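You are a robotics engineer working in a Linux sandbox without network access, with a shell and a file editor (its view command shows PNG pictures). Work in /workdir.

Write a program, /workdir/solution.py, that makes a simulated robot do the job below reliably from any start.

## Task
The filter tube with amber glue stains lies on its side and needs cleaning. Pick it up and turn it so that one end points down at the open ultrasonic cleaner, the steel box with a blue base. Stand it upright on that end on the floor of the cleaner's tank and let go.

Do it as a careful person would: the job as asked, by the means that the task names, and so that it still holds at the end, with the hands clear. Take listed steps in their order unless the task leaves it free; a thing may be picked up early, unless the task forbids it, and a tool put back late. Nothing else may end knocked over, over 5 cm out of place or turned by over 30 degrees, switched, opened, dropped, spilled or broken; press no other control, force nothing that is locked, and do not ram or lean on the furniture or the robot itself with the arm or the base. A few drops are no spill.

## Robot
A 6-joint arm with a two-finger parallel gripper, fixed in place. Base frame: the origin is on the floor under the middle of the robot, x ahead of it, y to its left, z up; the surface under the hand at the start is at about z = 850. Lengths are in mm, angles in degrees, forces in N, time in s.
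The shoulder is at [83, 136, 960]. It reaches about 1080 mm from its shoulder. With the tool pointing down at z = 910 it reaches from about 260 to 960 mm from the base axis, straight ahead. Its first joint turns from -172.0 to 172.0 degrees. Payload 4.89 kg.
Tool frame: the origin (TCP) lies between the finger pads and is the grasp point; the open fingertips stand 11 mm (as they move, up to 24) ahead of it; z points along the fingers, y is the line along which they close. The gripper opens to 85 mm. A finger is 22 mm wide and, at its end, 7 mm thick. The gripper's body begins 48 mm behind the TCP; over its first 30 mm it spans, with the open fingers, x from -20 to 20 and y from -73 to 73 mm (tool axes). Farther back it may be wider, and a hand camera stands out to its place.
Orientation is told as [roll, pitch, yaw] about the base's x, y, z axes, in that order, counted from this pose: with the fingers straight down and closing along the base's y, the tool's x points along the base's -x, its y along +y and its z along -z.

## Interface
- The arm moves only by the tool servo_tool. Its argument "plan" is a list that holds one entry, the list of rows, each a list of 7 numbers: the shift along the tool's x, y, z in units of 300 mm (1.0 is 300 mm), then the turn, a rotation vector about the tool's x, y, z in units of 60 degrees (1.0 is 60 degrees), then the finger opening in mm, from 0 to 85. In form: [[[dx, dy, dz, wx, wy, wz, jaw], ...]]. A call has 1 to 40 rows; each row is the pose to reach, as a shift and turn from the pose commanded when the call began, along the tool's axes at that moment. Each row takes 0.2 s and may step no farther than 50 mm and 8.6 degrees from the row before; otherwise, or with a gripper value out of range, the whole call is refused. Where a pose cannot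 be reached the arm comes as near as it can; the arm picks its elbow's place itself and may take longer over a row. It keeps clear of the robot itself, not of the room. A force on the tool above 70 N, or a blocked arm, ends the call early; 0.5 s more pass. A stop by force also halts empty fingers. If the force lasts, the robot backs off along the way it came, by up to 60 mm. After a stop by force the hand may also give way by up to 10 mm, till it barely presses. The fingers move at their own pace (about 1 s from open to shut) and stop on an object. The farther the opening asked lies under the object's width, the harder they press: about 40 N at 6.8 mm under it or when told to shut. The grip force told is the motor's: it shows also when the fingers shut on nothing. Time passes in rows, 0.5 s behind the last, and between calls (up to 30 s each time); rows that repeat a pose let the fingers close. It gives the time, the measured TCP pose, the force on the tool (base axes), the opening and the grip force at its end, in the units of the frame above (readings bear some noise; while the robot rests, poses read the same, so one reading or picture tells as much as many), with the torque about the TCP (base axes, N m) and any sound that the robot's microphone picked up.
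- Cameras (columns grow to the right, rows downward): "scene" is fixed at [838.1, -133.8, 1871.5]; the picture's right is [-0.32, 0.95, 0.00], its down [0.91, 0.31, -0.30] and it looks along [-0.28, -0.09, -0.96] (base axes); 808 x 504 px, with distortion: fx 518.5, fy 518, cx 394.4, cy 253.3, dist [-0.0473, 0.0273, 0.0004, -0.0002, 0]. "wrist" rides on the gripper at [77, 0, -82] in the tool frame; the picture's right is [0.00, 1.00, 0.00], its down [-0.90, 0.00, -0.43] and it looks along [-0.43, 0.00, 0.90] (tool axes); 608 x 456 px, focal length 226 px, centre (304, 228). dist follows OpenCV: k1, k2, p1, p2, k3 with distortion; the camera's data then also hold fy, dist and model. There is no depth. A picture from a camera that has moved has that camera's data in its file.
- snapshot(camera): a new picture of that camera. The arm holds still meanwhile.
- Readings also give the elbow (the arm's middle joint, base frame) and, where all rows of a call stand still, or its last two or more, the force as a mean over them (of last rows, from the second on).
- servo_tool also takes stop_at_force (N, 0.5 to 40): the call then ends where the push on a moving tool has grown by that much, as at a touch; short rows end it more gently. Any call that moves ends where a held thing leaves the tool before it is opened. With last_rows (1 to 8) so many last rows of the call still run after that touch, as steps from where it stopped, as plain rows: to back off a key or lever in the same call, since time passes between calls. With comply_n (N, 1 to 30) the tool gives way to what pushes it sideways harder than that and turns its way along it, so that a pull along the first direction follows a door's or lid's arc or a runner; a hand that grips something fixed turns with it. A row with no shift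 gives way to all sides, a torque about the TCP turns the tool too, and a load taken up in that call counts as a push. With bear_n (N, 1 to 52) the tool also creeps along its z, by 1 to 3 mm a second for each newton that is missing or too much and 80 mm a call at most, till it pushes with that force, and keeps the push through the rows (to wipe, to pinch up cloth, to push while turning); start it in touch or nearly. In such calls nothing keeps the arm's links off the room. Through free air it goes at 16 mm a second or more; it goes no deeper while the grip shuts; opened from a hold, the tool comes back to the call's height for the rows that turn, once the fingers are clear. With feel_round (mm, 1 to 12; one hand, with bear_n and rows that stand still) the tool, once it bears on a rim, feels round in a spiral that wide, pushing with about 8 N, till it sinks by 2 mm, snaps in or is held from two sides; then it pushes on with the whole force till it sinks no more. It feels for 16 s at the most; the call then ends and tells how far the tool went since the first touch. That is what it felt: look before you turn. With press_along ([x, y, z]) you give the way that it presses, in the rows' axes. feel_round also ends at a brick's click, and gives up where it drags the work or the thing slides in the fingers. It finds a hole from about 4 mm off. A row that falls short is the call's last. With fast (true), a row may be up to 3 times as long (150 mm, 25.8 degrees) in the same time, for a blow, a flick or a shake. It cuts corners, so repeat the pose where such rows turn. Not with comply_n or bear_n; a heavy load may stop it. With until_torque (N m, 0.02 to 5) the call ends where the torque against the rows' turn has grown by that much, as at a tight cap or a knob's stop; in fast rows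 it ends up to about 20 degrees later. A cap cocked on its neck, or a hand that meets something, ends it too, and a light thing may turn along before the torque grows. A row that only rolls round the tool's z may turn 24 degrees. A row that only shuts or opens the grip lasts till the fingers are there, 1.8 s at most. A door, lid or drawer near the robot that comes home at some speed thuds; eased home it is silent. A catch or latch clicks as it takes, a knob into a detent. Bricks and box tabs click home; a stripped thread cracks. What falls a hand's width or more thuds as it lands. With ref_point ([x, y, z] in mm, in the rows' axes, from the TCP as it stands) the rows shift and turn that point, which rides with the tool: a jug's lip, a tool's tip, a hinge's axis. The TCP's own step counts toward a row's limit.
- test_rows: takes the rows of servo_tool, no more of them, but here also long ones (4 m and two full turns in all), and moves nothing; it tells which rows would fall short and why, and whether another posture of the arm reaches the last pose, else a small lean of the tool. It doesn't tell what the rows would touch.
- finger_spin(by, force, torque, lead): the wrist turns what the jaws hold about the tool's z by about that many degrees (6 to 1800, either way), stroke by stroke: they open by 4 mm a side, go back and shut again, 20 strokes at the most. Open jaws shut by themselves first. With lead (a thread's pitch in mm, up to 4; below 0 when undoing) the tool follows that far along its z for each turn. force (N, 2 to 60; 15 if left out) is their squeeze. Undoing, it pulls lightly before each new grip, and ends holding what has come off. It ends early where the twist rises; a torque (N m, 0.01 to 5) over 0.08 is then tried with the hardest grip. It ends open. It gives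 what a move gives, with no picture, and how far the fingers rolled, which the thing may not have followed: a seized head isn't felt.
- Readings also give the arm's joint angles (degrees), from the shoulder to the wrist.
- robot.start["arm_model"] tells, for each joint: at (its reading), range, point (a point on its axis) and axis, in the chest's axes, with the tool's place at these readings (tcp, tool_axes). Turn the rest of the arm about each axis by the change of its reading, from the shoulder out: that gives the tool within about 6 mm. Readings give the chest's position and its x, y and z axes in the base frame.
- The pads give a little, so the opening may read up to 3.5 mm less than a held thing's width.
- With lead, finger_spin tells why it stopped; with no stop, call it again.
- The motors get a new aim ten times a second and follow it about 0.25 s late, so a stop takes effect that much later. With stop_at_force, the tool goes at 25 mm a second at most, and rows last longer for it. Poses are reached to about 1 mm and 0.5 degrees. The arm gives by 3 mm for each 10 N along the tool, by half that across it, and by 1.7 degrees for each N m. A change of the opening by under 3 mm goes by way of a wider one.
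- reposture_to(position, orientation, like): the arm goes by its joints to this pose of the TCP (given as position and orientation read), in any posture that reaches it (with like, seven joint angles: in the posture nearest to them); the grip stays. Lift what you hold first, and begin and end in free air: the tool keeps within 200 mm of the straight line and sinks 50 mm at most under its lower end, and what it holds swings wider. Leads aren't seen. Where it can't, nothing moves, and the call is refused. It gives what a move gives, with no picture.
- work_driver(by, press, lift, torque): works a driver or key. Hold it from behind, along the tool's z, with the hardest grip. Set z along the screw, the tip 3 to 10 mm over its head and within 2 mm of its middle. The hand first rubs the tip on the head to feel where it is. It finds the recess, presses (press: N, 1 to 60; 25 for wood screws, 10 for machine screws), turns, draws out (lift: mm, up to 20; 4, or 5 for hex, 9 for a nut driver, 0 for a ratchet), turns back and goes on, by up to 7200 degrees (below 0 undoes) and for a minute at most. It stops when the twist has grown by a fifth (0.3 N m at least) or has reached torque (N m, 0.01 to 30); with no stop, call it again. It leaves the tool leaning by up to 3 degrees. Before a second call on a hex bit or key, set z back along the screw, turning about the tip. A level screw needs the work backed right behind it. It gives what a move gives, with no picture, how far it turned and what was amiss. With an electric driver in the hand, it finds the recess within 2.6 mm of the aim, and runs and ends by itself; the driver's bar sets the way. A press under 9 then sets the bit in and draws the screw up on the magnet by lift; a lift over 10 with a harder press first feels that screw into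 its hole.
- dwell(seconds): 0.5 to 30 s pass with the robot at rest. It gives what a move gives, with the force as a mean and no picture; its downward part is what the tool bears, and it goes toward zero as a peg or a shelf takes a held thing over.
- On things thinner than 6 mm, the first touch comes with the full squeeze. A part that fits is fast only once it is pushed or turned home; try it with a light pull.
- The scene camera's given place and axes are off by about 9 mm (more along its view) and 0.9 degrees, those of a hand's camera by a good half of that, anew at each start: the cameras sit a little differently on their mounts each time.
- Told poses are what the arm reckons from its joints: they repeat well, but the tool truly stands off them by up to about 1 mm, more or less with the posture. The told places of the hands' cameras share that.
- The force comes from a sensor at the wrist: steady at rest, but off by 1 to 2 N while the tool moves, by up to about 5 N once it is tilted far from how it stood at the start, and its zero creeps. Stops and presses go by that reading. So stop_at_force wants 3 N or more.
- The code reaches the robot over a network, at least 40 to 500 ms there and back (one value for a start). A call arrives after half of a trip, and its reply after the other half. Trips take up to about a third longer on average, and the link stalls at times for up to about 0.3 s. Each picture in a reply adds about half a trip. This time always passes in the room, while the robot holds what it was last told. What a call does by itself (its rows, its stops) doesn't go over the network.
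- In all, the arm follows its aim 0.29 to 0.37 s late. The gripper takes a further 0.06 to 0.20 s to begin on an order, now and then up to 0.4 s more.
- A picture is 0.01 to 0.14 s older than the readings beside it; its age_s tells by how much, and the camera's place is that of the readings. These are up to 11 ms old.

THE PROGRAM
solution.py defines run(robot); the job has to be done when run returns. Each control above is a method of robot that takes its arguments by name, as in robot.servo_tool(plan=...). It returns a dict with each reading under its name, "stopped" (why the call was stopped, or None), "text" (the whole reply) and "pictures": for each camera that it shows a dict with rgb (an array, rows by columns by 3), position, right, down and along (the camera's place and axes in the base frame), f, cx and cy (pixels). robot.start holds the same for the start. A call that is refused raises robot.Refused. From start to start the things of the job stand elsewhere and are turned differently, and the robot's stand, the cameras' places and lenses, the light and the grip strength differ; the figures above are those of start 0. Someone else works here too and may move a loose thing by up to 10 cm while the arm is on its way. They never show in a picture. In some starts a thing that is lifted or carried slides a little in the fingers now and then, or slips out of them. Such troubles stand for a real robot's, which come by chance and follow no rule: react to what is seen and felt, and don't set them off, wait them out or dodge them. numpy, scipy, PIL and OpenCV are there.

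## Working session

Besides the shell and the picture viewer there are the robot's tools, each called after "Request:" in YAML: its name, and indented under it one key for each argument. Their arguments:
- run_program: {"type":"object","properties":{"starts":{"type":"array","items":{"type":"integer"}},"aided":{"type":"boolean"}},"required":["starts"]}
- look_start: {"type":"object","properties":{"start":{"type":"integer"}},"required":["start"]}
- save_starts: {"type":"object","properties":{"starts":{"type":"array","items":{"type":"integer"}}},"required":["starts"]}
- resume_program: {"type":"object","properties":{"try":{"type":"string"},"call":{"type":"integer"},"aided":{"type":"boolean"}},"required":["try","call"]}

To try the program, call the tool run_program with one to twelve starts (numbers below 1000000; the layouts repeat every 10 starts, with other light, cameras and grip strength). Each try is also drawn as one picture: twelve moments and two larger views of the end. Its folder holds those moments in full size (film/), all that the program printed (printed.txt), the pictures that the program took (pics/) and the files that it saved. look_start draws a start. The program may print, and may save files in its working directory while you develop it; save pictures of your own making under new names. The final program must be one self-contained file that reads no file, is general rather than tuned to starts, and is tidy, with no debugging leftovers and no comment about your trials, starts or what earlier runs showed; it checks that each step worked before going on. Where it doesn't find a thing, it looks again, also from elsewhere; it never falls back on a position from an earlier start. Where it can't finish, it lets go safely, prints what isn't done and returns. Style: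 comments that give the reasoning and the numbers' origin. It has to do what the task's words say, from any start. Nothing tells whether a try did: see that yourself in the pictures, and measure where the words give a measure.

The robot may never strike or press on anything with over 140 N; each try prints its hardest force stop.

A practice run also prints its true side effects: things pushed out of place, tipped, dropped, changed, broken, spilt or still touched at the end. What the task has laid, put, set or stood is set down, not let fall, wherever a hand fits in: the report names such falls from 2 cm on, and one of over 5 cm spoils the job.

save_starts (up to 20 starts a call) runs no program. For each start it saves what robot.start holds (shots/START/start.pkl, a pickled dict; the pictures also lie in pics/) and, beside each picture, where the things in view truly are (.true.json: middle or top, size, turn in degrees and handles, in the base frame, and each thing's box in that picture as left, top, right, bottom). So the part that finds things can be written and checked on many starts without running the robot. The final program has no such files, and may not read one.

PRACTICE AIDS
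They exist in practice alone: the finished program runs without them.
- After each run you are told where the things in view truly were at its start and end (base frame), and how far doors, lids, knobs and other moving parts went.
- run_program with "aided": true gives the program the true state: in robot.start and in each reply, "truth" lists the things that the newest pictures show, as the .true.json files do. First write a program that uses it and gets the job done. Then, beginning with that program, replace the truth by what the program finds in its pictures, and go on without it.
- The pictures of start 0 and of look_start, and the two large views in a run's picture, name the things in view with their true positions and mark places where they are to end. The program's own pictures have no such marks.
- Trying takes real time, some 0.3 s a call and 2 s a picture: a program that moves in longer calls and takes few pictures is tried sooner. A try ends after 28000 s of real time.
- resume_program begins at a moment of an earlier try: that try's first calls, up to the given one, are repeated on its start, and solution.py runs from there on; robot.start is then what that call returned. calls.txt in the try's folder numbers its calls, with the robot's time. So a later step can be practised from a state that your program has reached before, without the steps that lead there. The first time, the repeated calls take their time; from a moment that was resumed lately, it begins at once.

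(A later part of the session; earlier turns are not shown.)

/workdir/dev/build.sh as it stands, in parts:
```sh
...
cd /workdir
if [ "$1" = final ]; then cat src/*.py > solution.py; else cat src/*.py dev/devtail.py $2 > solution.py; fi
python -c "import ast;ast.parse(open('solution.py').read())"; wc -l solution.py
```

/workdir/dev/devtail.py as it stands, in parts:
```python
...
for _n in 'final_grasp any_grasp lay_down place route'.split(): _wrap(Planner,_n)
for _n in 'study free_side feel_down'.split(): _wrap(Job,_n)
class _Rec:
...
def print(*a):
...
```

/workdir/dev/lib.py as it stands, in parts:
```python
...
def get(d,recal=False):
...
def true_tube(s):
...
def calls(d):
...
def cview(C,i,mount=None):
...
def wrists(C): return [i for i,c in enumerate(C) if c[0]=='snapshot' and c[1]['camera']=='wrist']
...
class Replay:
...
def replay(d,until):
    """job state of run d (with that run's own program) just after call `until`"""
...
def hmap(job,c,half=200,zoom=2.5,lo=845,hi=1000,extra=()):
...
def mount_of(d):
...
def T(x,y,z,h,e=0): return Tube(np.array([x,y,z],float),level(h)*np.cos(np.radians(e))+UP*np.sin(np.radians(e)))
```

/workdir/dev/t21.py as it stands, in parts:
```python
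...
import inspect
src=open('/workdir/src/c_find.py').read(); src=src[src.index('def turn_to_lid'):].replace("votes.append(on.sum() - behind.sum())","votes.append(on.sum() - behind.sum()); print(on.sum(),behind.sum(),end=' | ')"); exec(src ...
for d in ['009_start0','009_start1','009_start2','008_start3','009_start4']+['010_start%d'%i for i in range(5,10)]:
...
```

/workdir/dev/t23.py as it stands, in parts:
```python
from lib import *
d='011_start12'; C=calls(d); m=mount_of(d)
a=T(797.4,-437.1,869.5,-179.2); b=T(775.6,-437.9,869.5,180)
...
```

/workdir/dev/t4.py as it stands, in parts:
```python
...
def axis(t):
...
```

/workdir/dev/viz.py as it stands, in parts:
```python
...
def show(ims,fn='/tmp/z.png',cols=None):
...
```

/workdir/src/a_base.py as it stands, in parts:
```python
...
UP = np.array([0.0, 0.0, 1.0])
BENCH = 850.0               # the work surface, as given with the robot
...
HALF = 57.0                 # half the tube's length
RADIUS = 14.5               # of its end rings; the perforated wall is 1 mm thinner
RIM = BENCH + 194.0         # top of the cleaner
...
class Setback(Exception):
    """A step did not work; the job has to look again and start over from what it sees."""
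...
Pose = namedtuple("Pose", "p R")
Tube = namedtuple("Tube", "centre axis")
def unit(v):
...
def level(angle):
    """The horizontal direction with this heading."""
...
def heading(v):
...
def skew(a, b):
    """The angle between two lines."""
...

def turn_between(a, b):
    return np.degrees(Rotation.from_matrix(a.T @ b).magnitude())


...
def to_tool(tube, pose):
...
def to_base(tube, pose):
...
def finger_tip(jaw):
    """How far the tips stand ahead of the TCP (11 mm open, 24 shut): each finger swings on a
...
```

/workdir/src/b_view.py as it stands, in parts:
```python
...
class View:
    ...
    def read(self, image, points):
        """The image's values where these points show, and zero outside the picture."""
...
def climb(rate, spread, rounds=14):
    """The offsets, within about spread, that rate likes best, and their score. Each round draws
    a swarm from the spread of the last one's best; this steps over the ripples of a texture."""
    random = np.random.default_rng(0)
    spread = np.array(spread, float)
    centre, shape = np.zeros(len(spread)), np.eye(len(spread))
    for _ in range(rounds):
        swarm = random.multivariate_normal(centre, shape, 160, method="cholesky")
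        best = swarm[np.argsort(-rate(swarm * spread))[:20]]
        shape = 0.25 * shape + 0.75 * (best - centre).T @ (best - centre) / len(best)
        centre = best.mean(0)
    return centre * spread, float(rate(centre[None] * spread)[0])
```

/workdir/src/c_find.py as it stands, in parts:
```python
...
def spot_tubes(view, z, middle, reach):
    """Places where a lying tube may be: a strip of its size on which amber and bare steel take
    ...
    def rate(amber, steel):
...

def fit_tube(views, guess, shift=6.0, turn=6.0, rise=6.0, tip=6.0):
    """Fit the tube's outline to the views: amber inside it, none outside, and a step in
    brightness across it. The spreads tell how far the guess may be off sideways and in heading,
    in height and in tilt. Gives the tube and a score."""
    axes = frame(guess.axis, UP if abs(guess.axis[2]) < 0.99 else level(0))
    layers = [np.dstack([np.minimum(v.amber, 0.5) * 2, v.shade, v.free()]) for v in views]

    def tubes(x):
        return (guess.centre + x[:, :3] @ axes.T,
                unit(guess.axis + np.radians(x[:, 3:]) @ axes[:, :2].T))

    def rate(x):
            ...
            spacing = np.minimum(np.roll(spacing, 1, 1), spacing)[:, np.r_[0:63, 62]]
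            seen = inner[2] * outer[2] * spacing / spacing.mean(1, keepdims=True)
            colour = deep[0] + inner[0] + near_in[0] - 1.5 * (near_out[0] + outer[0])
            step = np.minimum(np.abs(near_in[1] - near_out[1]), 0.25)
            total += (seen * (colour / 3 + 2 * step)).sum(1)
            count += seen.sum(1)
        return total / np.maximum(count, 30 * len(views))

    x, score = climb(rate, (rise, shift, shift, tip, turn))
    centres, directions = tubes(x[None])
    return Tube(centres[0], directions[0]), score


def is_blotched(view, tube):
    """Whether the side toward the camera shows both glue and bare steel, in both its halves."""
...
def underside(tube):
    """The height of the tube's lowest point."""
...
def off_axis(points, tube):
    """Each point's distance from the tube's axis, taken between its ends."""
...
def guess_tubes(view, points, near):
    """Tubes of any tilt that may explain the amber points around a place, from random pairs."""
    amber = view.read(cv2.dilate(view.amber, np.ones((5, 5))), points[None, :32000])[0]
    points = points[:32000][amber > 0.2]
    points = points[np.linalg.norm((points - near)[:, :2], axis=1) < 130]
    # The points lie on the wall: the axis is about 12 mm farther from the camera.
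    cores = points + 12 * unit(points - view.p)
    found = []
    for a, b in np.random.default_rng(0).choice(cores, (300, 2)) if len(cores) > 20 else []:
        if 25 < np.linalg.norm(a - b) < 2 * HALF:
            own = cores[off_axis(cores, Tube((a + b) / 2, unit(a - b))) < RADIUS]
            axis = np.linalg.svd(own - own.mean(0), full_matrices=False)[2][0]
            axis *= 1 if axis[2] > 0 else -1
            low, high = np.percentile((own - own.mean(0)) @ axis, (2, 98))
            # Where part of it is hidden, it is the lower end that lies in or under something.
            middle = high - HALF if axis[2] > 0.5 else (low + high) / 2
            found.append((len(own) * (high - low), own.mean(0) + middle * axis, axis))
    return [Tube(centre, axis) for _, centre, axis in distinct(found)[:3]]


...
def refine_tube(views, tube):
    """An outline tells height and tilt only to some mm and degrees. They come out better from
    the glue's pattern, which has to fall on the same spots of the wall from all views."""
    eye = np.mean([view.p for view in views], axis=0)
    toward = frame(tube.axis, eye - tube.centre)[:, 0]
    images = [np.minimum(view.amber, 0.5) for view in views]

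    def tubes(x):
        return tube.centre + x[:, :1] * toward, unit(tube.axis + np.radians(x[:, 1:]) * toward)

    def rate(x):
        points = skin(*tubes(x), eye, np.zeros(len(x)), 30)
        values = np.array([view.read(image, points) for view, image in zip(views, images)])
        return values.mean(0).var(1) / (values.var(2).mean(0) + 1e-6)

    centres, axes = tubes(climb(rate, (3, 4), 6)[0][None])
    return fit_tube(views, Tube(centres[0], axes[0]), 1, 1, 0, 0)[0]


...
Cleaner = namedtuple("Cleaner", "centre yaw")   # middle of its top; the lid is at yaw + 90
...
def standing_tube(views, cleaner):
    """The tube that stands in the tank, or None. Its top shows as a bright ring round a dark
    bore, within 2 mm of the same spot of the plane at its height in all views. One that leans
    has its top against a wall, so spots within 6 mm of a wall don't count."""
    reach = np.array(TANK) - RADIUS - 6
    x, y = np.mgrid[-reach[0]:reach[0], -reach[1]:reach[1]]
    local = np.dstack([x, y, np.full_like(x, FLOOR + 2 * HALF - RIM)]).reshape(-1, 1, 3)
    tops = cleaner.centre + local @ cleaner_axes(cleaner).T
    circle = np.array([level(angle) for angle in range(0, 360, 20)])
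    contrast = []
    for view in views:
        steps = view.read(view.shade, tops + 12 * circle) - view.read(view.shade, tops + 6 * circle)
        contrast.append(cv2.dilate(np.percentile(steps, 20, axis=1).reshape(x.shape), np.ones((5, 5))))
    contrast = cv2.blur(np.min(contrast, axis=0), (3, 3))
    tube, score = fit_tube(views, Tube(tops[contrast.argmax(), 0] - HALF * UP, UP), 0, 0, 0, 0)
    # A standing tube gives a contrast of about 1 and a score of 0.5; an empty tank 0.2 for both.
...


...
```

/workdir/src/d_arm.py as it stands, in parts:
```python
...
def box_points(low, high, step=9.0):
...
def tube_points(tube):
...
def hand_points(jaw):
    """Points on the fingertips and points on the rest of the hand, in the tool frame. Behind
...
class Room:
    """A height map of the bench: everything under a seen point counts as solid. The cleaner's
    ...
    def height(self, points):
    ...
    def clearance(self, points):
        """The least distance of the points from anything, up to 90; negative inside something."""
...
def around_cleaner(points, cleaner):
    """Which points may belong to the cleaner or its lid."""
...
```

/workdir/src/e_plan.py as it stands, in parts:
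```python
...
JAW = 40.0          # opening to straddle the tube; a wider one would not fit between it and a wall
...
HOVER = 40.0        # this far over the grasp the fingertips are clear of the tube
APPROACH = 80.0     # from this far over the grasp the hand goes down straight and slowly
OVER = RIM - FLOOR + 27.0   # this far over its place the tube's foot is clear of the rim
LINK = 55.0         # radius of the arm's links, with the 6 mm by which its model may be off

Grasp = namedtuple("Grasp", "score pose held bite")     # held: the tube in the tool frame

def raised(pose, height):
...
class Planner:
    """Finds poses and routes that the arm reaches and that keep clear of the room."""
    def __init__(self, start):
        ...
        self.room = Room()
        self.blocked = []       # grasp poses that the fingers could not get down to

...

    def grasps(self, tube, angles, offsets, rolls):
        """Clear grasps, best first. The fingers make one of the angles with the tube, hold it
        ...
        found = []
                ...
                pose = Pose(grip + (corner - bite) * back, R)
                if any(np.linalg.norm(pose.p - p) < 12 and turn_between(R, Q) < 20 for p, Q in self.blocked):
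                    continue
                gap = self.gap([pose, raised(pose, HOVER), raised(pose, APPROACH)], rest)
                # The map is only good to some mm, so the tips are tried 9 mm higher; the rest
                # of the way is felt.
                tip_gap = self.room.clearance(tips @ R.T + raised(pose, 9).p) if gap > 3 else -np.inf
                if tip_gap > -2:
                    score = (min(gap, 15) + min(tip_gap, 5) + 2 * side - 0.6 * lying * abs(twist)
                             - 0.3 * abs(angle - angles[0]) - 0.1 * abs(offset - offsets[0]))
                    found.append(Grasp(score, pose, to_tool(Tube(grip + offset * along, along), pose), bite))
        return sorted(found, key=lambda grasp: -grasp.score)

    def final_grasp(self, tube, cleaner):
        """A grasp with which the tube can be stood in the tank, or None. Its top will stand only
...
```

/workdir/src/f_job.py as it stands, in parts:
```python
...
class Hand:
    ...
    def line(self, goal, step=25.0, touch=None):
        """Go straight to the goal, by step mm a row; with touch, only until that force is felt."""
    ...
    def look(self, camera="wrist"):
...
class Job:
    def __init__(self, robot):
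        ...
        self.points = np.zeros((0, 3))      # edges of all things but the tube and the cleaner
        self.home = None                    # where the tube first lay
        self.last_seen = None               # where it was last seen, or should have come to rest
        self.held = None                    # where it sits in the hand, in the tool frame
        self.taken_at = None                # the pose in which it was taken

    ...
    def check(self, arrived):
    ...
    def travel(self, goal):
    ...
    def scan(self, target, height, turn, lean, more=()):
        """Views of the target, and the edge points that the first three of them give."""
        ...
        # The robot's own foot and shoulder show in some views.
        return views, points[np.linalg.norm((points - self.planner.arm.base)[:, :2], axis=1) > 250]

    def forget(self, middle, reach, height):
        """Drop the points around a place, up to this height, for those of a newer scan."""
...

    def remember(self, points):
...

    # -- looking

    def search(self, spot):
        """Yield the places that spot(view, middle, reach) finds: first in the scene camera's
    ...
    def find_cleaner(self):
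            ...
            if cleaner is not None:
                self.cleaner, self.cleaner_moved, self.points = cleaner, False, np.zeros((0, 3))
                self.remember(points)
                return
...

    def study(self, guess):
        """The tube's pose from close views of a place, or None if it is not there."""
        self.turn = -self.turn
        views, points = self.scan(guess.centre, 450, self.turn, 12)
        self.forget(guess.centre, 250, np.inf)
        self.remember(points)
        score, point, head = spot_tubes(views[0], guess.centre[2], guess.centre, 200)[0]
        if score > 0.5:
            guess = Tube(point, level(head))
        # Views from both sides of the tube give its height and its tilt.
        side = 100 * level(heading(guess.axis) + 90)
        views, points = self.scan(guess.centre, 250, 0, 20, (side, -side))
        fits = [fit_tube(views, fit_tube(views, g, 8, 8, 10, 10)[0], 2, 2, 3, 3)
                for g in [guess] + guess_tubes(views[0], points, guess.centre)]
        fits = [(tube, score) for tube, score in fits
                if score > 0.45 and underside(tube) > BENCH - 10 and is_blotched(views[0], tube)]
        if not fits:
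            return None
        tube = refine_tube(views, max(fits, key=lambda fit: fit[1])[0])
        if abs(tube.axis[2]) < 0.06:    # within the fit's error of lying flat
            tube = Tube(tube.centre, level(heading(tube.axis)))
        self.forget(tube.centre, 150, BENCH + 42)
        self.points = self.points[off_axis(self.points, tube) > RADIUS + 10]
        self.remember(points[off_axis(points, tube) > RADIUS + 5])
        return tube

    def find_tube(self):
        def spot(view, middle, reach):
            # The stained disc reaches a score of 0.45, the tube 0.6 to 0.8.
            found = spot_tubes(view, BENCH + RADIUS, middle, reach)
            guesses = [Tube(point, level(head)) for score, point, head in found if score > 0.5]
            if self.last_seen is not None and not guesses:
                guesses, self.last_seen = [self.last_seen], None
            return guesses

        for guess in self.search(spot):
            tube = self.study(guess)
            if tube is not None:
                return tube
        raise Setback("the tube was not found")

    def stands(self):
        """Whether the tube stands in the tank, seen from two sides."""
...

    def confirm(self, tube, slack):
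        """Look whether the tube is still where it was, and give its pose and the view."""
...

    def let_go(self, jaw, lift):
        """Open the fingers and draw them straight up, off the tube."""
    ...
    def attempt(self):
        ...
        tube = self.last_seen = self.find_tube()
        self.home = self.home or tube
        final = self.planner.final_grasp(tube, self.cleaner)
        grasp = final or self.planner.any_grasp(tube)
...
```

View /tmp/z.png

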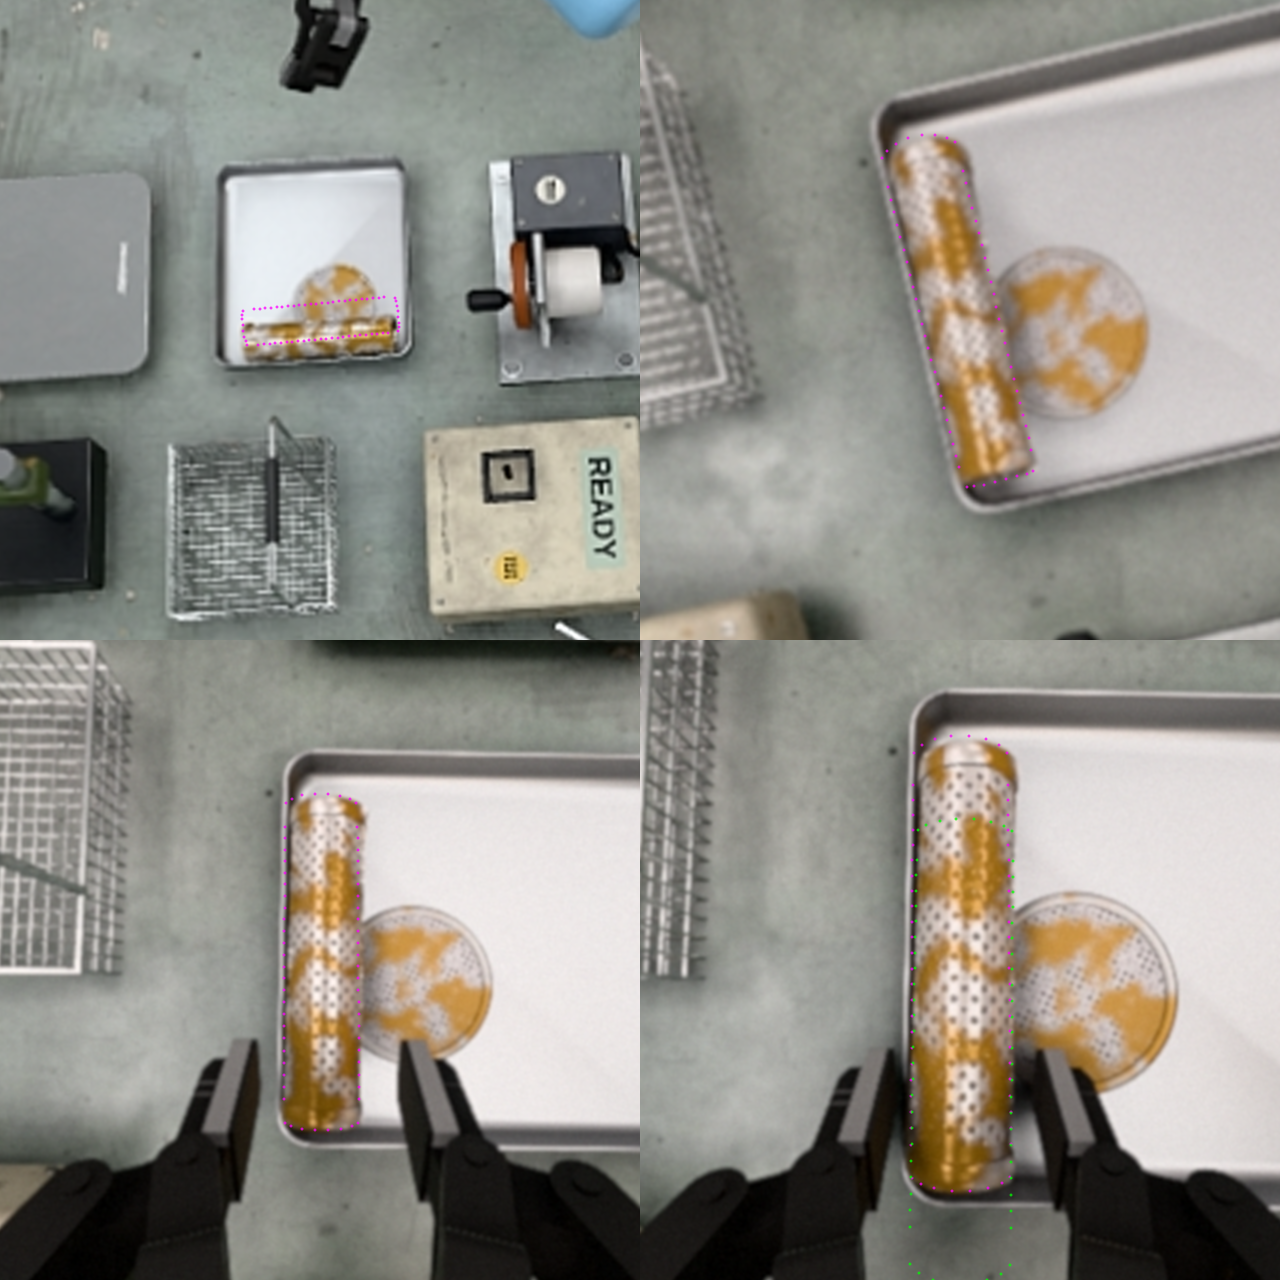

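```bash
cd /workdir
python - <<'EOF'
def sub(fn, old, new):
    s=open(fn).read(); assert s.count(old)==1,(fn,old,s.count(old)); open(fn,'w').write(s.replace(old,new))
f='src/b_view.py'
sub(f,"best = swarm[np.argsort(-rate(swarm * spread))[:20]]","best = swarm[np.argsort(0.002 * (swarm ** 2).sum(1) - rate(swarm * spread))[:20]]")
sub(f,'''    a swarm from the spread of the last one's best; this steps over the ripples of a texture."""''',
'''    a swarm from the spread of the last one's best; this steps over the ripples of a texture.
    Of offsets that are rated about alike, the smaller ones win."""''')
f='src/c_find.py'
sub(f,'''def fit_tube(views, guess, shift=6.0, turn=6.0, rise=6.0, tip=6.0):''','''def fit_tube(views, guess, shift=0.0, slide=0.0, turn=0.0, rise=0.0, tip=0.0):''')
sub(f,'''The spreads tell how far the guess may be off sideways and in heading,
    in height and in tilt. Gives the tube and a score."""''','''The spreads tell how far the guess may be off sideways, lengthwise,
    in heading, in height and in tilt. Gives the tube and a score."""''')
sub(f,"(rise, shift, shift, tip, turn)","(rise, shift, slide, tip, turn)")
sub(f,"Tube(centres[0], axes[0]), 1, 1, 0, 0)[0]","Tube(centres[0], axes[0]), 1, 1, 1)[0]")
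sub(f,"- HALF * UP, UP), 0, 0, 0, 0)","- HALF * UP, UP))")

f='src/e_plan.py'
sub(f,'''Grasp = namedtuple("Grasp", "score pose held bite")     # held: the tube in the tool frame''',
'''SKIM = 4.0          # fingertips this far over the tube's axis can roll it, and clear a tray's rim

# held is the tube in the tool frame; step is the sidestep that frees it from a wall.
Grasp = namedtuple("Grasp", "score pose held bite step")''')
sub(f,"is off\n\nSKIM" if False else "may be off\n\nSKIM","may be off\nSKIM")
sub(f,'''    def grasps(self, tube, angles, offsets, rolls):''','''    def sidestep(self, pose, ground):
        """The least shift along the closing line after which no wall stands under the fingers
        or between them, or None. A rim reads some mm too low, so all that is over 5.5 mm counts;
        the fingers just stop on flatter things."""
        reach, tip = JAW / 2 + 15, finger_tip(JAW)
        low = box_points((-11, -reach, tip - 30), (11, reach, tip), 2.5) @ pose.R.T + pose.p
        low = low[low[:, 2] < ground + RADIUS + 2]
        for shift in np.outer((0, 6, -6, 11, -11, 16, -16, 22, -22), level(heading(pose.R[:, 1]))):
            if np.sum(self.room.height(low + shift) > ground + 5.5) <= 0.01 * len(low):
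                return shift
        return None

    def grasps(self, tube, angles, offsets, rolls):''')
sub(f,'''                gap = self.gap([pose, raised(pose, HOVER), raised(pose, APPROACH)], rest)
                # The map is only good to some mm, so the tips are tried 9 mm higher; the rest
                # of the way is felt.
                tip_gap = self.room.clearance(tips @ R.T + raised(pose, 9).p) if gap > 3 else -np.inf
                if tip_gap > -2:
                    score = (min(gap, 15) + min(tip_gap, 5) + 2 * side - 0.6 * lying * abs(twist)
                             - 0.3 * abs(angle - angles[0]) - 0.1 * abs(offset - offsets[0]))
                    found.append(Grasp(score, pose, to_tool(Tube(grip + offset * along, along), pose), bite))
''','''                gap = self.gap([raised(pose, h) for h in (APPROACH, bite + SKIM)], rest)
                if gap < 3 or self.room.clearance(tips @ R.T + raised(pose, bite + SKIM).p) < 1:
                    continue
                step = self.sidestep(pose, grip[2] - RADIUS)
                gap = -np.inf if step is None else min(gap, self.gap([Pose(pose.p + step, R)], rest))
                if gap > 3:
                    score = (min(gap, 15) + 2 * side - 0.3 * np.linalg.norm(step) - 0.6 * lying * abs(twist)
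                             - 0.3 * abs(angle - angles[0]) - 0.1 * abs(offset - offsets[0]))
                    held = to_tool(Tube(grip + offset * along, along), pose)
                    found.append(Grasp(score, pose, held, bite, step))
''')

f='src/f_job.py'
s=open(f).read()
i=s.index('    def forget(self'); j=s.index('    # -- looking')
s=s[:i]+'''    def remember(self, *clouds):
        points = np.vstack(clouds)
        self.points = points[~around_cleaner(points, self.cleaner)]
        self.planner.room = Room(self.points, self.cleaner)

'''+s[j:]
i=s.index('    def study(self'); j=s.index('    def stands(self')
s=s[:i]+'''    def study(self, guess):
        """The tube's pose from close views of a place, or None if it is not there."""
        old, self.turn = self.points, -self.turn
        views, wide = self.scan(guess.centre, 450, self.turn, 12)
        self.remember(old[~within(old, guess.centre, 250)], wide)
        score, point, head = spot_tubes(views[0], guess.centre[2], guess.centre, 200)[0]
        if score > 0.5:
            guess = Tube(point, level(head))
        # Views from both sides of the tube give its height and its tilt.
        side = 100 * level(heading(guess.axis) + 90)
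        views, close = self.scan(guess.centre, 250, 0, 20, (side, -side))
        fits = [fit_tube(views, fit_tube(views, g, 8, 8, 8, 10, 10)[0], 2, 2, 2, 3, 3)
                for g in [guess] + guess_tubes(views[0], close, guess.centre)]
        fits = [(tube, score) for tube, score in fits
                if score > 0.45 and underside(tube) > BENCH - 10 and is_blotched(views[0], tube)]
        if not fits:
            return None
        tube = refine_tube(views, max(fits, key=lambda fit: fit[1])[0])
        if abs(tube.axis[2]) < 0.06:    # within the fit's error of lying flat
            tube = Tube(tube.centre, level(heading(tube.axis)))

        # The tube's own points are taken out of the map, and with them those of a wall that it
        # touches. Such a wall is put back from the map made while the tube lay elsewhere.
        low = within(self.points, tube.centre, 150) & (self.points[:, 2] < BENCH + 42)
        clouds = [self.points[~low & (off_axis(self.points, tube) > RADIUS + 10)],
                  close[off_axis(close, tube) > RADIUS + 5]]
        if self.ground is not None:
            clouds.append(self.ground[off_axis(self.ground, tube) <= RADIUS + 5])
        self.remember(*clouds)
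        if self.home is None:
            self.home, self.ground = tube, self.points
        return tube

    def find_tube(self):
        def spot(view, middle, reach):
            # The tube scores 0.6 to 0.8, but half that where it leans or lies by other stains.
            found = spot_tubes(view, BENCH + RADIUS, middle, reach)[:2]
            guesses = [Tube(point, level(head)) for score, point, head in found if score > 0.3]
            return guesses[:1] + [self.last_seen] * (self.last_seen is not None) + guesses[1:]

        tried = []
        for guess in self.search(spot):
            if all(np.linalg.norm(guess.centre - place) > 50 for place in tried):
                tried.append(guess.centre)
                tube = self.study(guess)
                if tube is not None:
                    return tube
        raise Setback("the tube was not found")

'''+s[j:]
i=s.index('    def confirm(self'); j=s.index('    def let_go(self')
s=s[:i]+'''    def confirm(self, tube, aside, along):
        """Look whether the tube is still within so many mm (and degrees) of where it was.
        Gives its pose and the view."""
        view = self.hand.look()
        seen, score = fit_tube([view], tube, aside / 2, along / 3, aside / 2)
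        if score < 0.4 or max(np.linalg.norm(seen.centre - tube.centre), skew(seen.axis, tube.axis)) > aside:
            raise Setback("the tube is not where it was")
        return seen, view

    def pick(self, tube, grasp):
        """Take the tube and lift it off. Gives a view of it in the hand."""
        hand = self.hand
        self.travel(raised(grasp.pose, APPROACH))
        hand.grip(JAW)
        self.check(hand.line(raised(grasp.pose, HOVER), 5, touch=8))
        seen, _ = self.confirm(tube, 6, 6)
        grip = grasp.pose.p - tube.centre
        pose = Pose(grasp.pose.p + seen.centre - tube.centre
                    + (grip @ tube.axis) * (seen.axis - tube.axis), grasp.pose.R)
        self.check(hand.line(raised(pose, HOVER)))

        # Down to the tube's upper half, aside so as to roll it off a wall, and on down.
        self.planner.failed.append(grasp.pose)      # until it has worked
        hand.line(raised(pose, grasp.bite + SKIM), 3, touch=5)
        if grasp.step.any():
            hand.line(Pose(hand.aim.p + grasp.step, pose.R), 3, touch=6)
        if not hand.line(Pose(np.r_[hand.aim.p[:2], pose.p[2]], pose.R), 1.5, touch=4):
            hand.line(raised(hand.aim, 1.5))
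        if hand.pose.p[2] > pose.p[2] + grasp.bite - 3:
            raise Setback("the fingers did not get past the tube's middle")
        seen, _ = self.confirm(Tube(seen.centre + 0.5 * grasp.step, seen.axis), 25, 3)

        hand.grip(0)
        if not hand.holds:
            raise Setback("the fingers did not shut on the tube")
        # Shutting has centred the tube and turned it into line, but has left its height and tilt.
        held = to_tool(seen, hand.pose)
        held = Tube(held.centre * (1, 0, 1), unit(held.axis * (1, 0, 1)))
        seen, view = self.confirm(to_base(held, hand.pose), 8, 4)
        held = to_tool(seen, hand.pose)
        self.held = Tube(held.centre, held.axis * np.sign(held.axis @ grasp.held.axis))
        self.taken_at = hand.pose
        self.planner.failed.pop()
        self.check(hand.line(raised(hand.aim, HOVER), 8))
        return view

'''+s[j:]
open(f,'w').write(s)
sub(f,'''                self.cleaner, self.cleaner_moved, self.points = cleaner, False, np.zeros((0, 3))
''','''                self.cleaner, self.cleaner_moved = cleaner, False
''')
sub(f,'''        self.home = self.home or tube
''','')
sub(f,'''        self.home = None                    # where the tube first lay
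''','''        self.home = None                    # where the tube first lay
        self.ground = None                  # the points as they were then
''')
sub('src/e_plan.py','self.blocked = []       # grasp poses that the fingers could not get down to','self.failed = []        # grasp poses that did not work')
sub('src/e_plan.py','in self.blocked','in self.failed')
sub('src/a_base.py','''def turn_between(''','''def within(points, middle, reach):
    """Which points are this near to a place, seen from above."""
    return np.linalg.norm((points - middle)[:, :2], axis=1) < reach


def turn_between(''')
sub(f,"points[np.linalg.norm((points - self.planner.arm.base)[:, :2], axis=1) > 250]","points[~within(points, self.planner.arm.base, 250)]")
sub('src/c_find.py',"points[np.linalg.norm((points - near)[:, :2], axis=1) < 130]","points[within(points, near, 130)]")
sub('dev/devtail.py',"'study free_side feel_down'","'study feel_down'")
sub('dev/devtail.py',"x[:4])","x[:5])")
EOF
dev/build.sh dev; cd dev; cat > t24.py <<'EOF'
from lib import *
d='011_start12'; C=calls(d); m=mount_of(d)
a=T(796.9,-437.4,869.5,179.7)
print(fit_tube([cview(C,79,m)],a,12.5,1,12.5))
job,C=replay(d,71); tube=job.last_seen; print(tube)
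g=job.planner.final_grasp(tube,job.cleaner); print(g)
show([hmap(job,tube.centre,130,4,hi=900,extra=[(tube_points(tube),(255,255,255))]+([(hand_points(JAW)[0]@g.pose.R.T+g.pose.p+g.step,(255,0,255))] if g else []))])
EOF
python t24.py
```

```text
1377 solution.py
(Tube(centre=array([ 795.62, -437.95,  869.5 ]), axis=array([-1.,  0.,  0.])), 0.6972181563991969)
setback 49 the tube slipped out of the fingers
setback 54 the arm did not get where it should (None)Traceback (most recent call last):
  File "/workdir/dev/t24.py", line 5, in <module>
    job,C=replay(d,71); tube=job.last_seen; print(tube)
          ~~~~~~^^^^^^
  File "/workdir/dev/lib.py", line 75, in replay
    if job.attempt(): break
       ~~~~~~~~~~~^^
  File "<string>", line 1300, in attempt
  File "<string>", line 1161, in find_tube
  File "<string>", line 1084, in search
  File "<string>", line 987, in look
KeyError: 'scene'
```

```bash
cd /workdir/dev && cat >> lib.py <<'EOF'
def offline(d):
    """a Job whose views_of hands out the run's stored wrist views; job.feed(first call index) sets where from"""
    C=calls(d); job=Job(Replay(C,0)); m=job.hand.mount=mount_of(d); job.samples=[None]*9; I=wrists(C); q=[]
    job.views_of=lambda target,height,turn,lean,shifts=(0,): [cview(C,q.pop(0),m) for _ in shifts]
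    def feed(i): q[:]=[k for k in I if k>=i]
    job.feed=feed; job.C=C
    job.T={x['name']:x for c in C[:I[14]] for x in c[2].get('truth') or []}
    t=job.T['ultrasonic cleaner']; job.cleaner=Cleaner(np.r_[t['centre'][:2],RIM],t['yaw'])
    feed(I[4]); job.remember(job.scan(job.cleaner.centre,0,0,0)[1])
    job.last_seen=job.study(true_tube(C[I[7]][2]))
    return job
EOF
cat > t24.py <<'EOF'
from lib import *
job=offline('011_start12'); ims=[]
for k in (0,1):
    if k: job.feed(56); job.last_seen=job.study(T(805,-448,864.5,40))
    tube=job.last_seen; print(tube)
    t=time.time(); g=job.planner.final_grasp(tube,job.cleaner); print(g and (g.score,g.pose.p,g.held,g.bite,g.step),time.time()-t)
    ims.append(hmap(job,tube.centre,110,4,hi=900,extra=[(tube_points(tube),(255,255,255))]+([(hand_points(JAW)[0]@g.pose.R.T+g.pose.p+g.step,(255,0,255))] if g else [])))
show(ims)
EOF
python t24.py
```

```text
Tube(centre=array([ 804.99, -562.14,  866.84]), axis=array([ 1.  , -0.01,  0.  ]))
(np.float64(11.988929286969055), array([ 762.99, -561.92,  879.87]), Tube(centre=array([28.71, -0.  , 33.31]), axis=array([0.85, 0.  , 0.53])), np.float64(13.0), array([ 0.09, 16.  , -0.  ])) 0.8024170398712158
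Tube(centre=array([ 797.4 , -437.03,  869.42]), axis=array([-1.  , -0.01,  0.  ]))
(np.float64(7.5133750097648635), array([ 751.4 , -437.67,  882.62]), Tube(centre=array([34.42, -0.  , 33.25]), axis=array([0.88, 0.  , 0.47])), np.float64(13.0), array([  0.3, -22. ,   0. ])) 1.023163080215454
```

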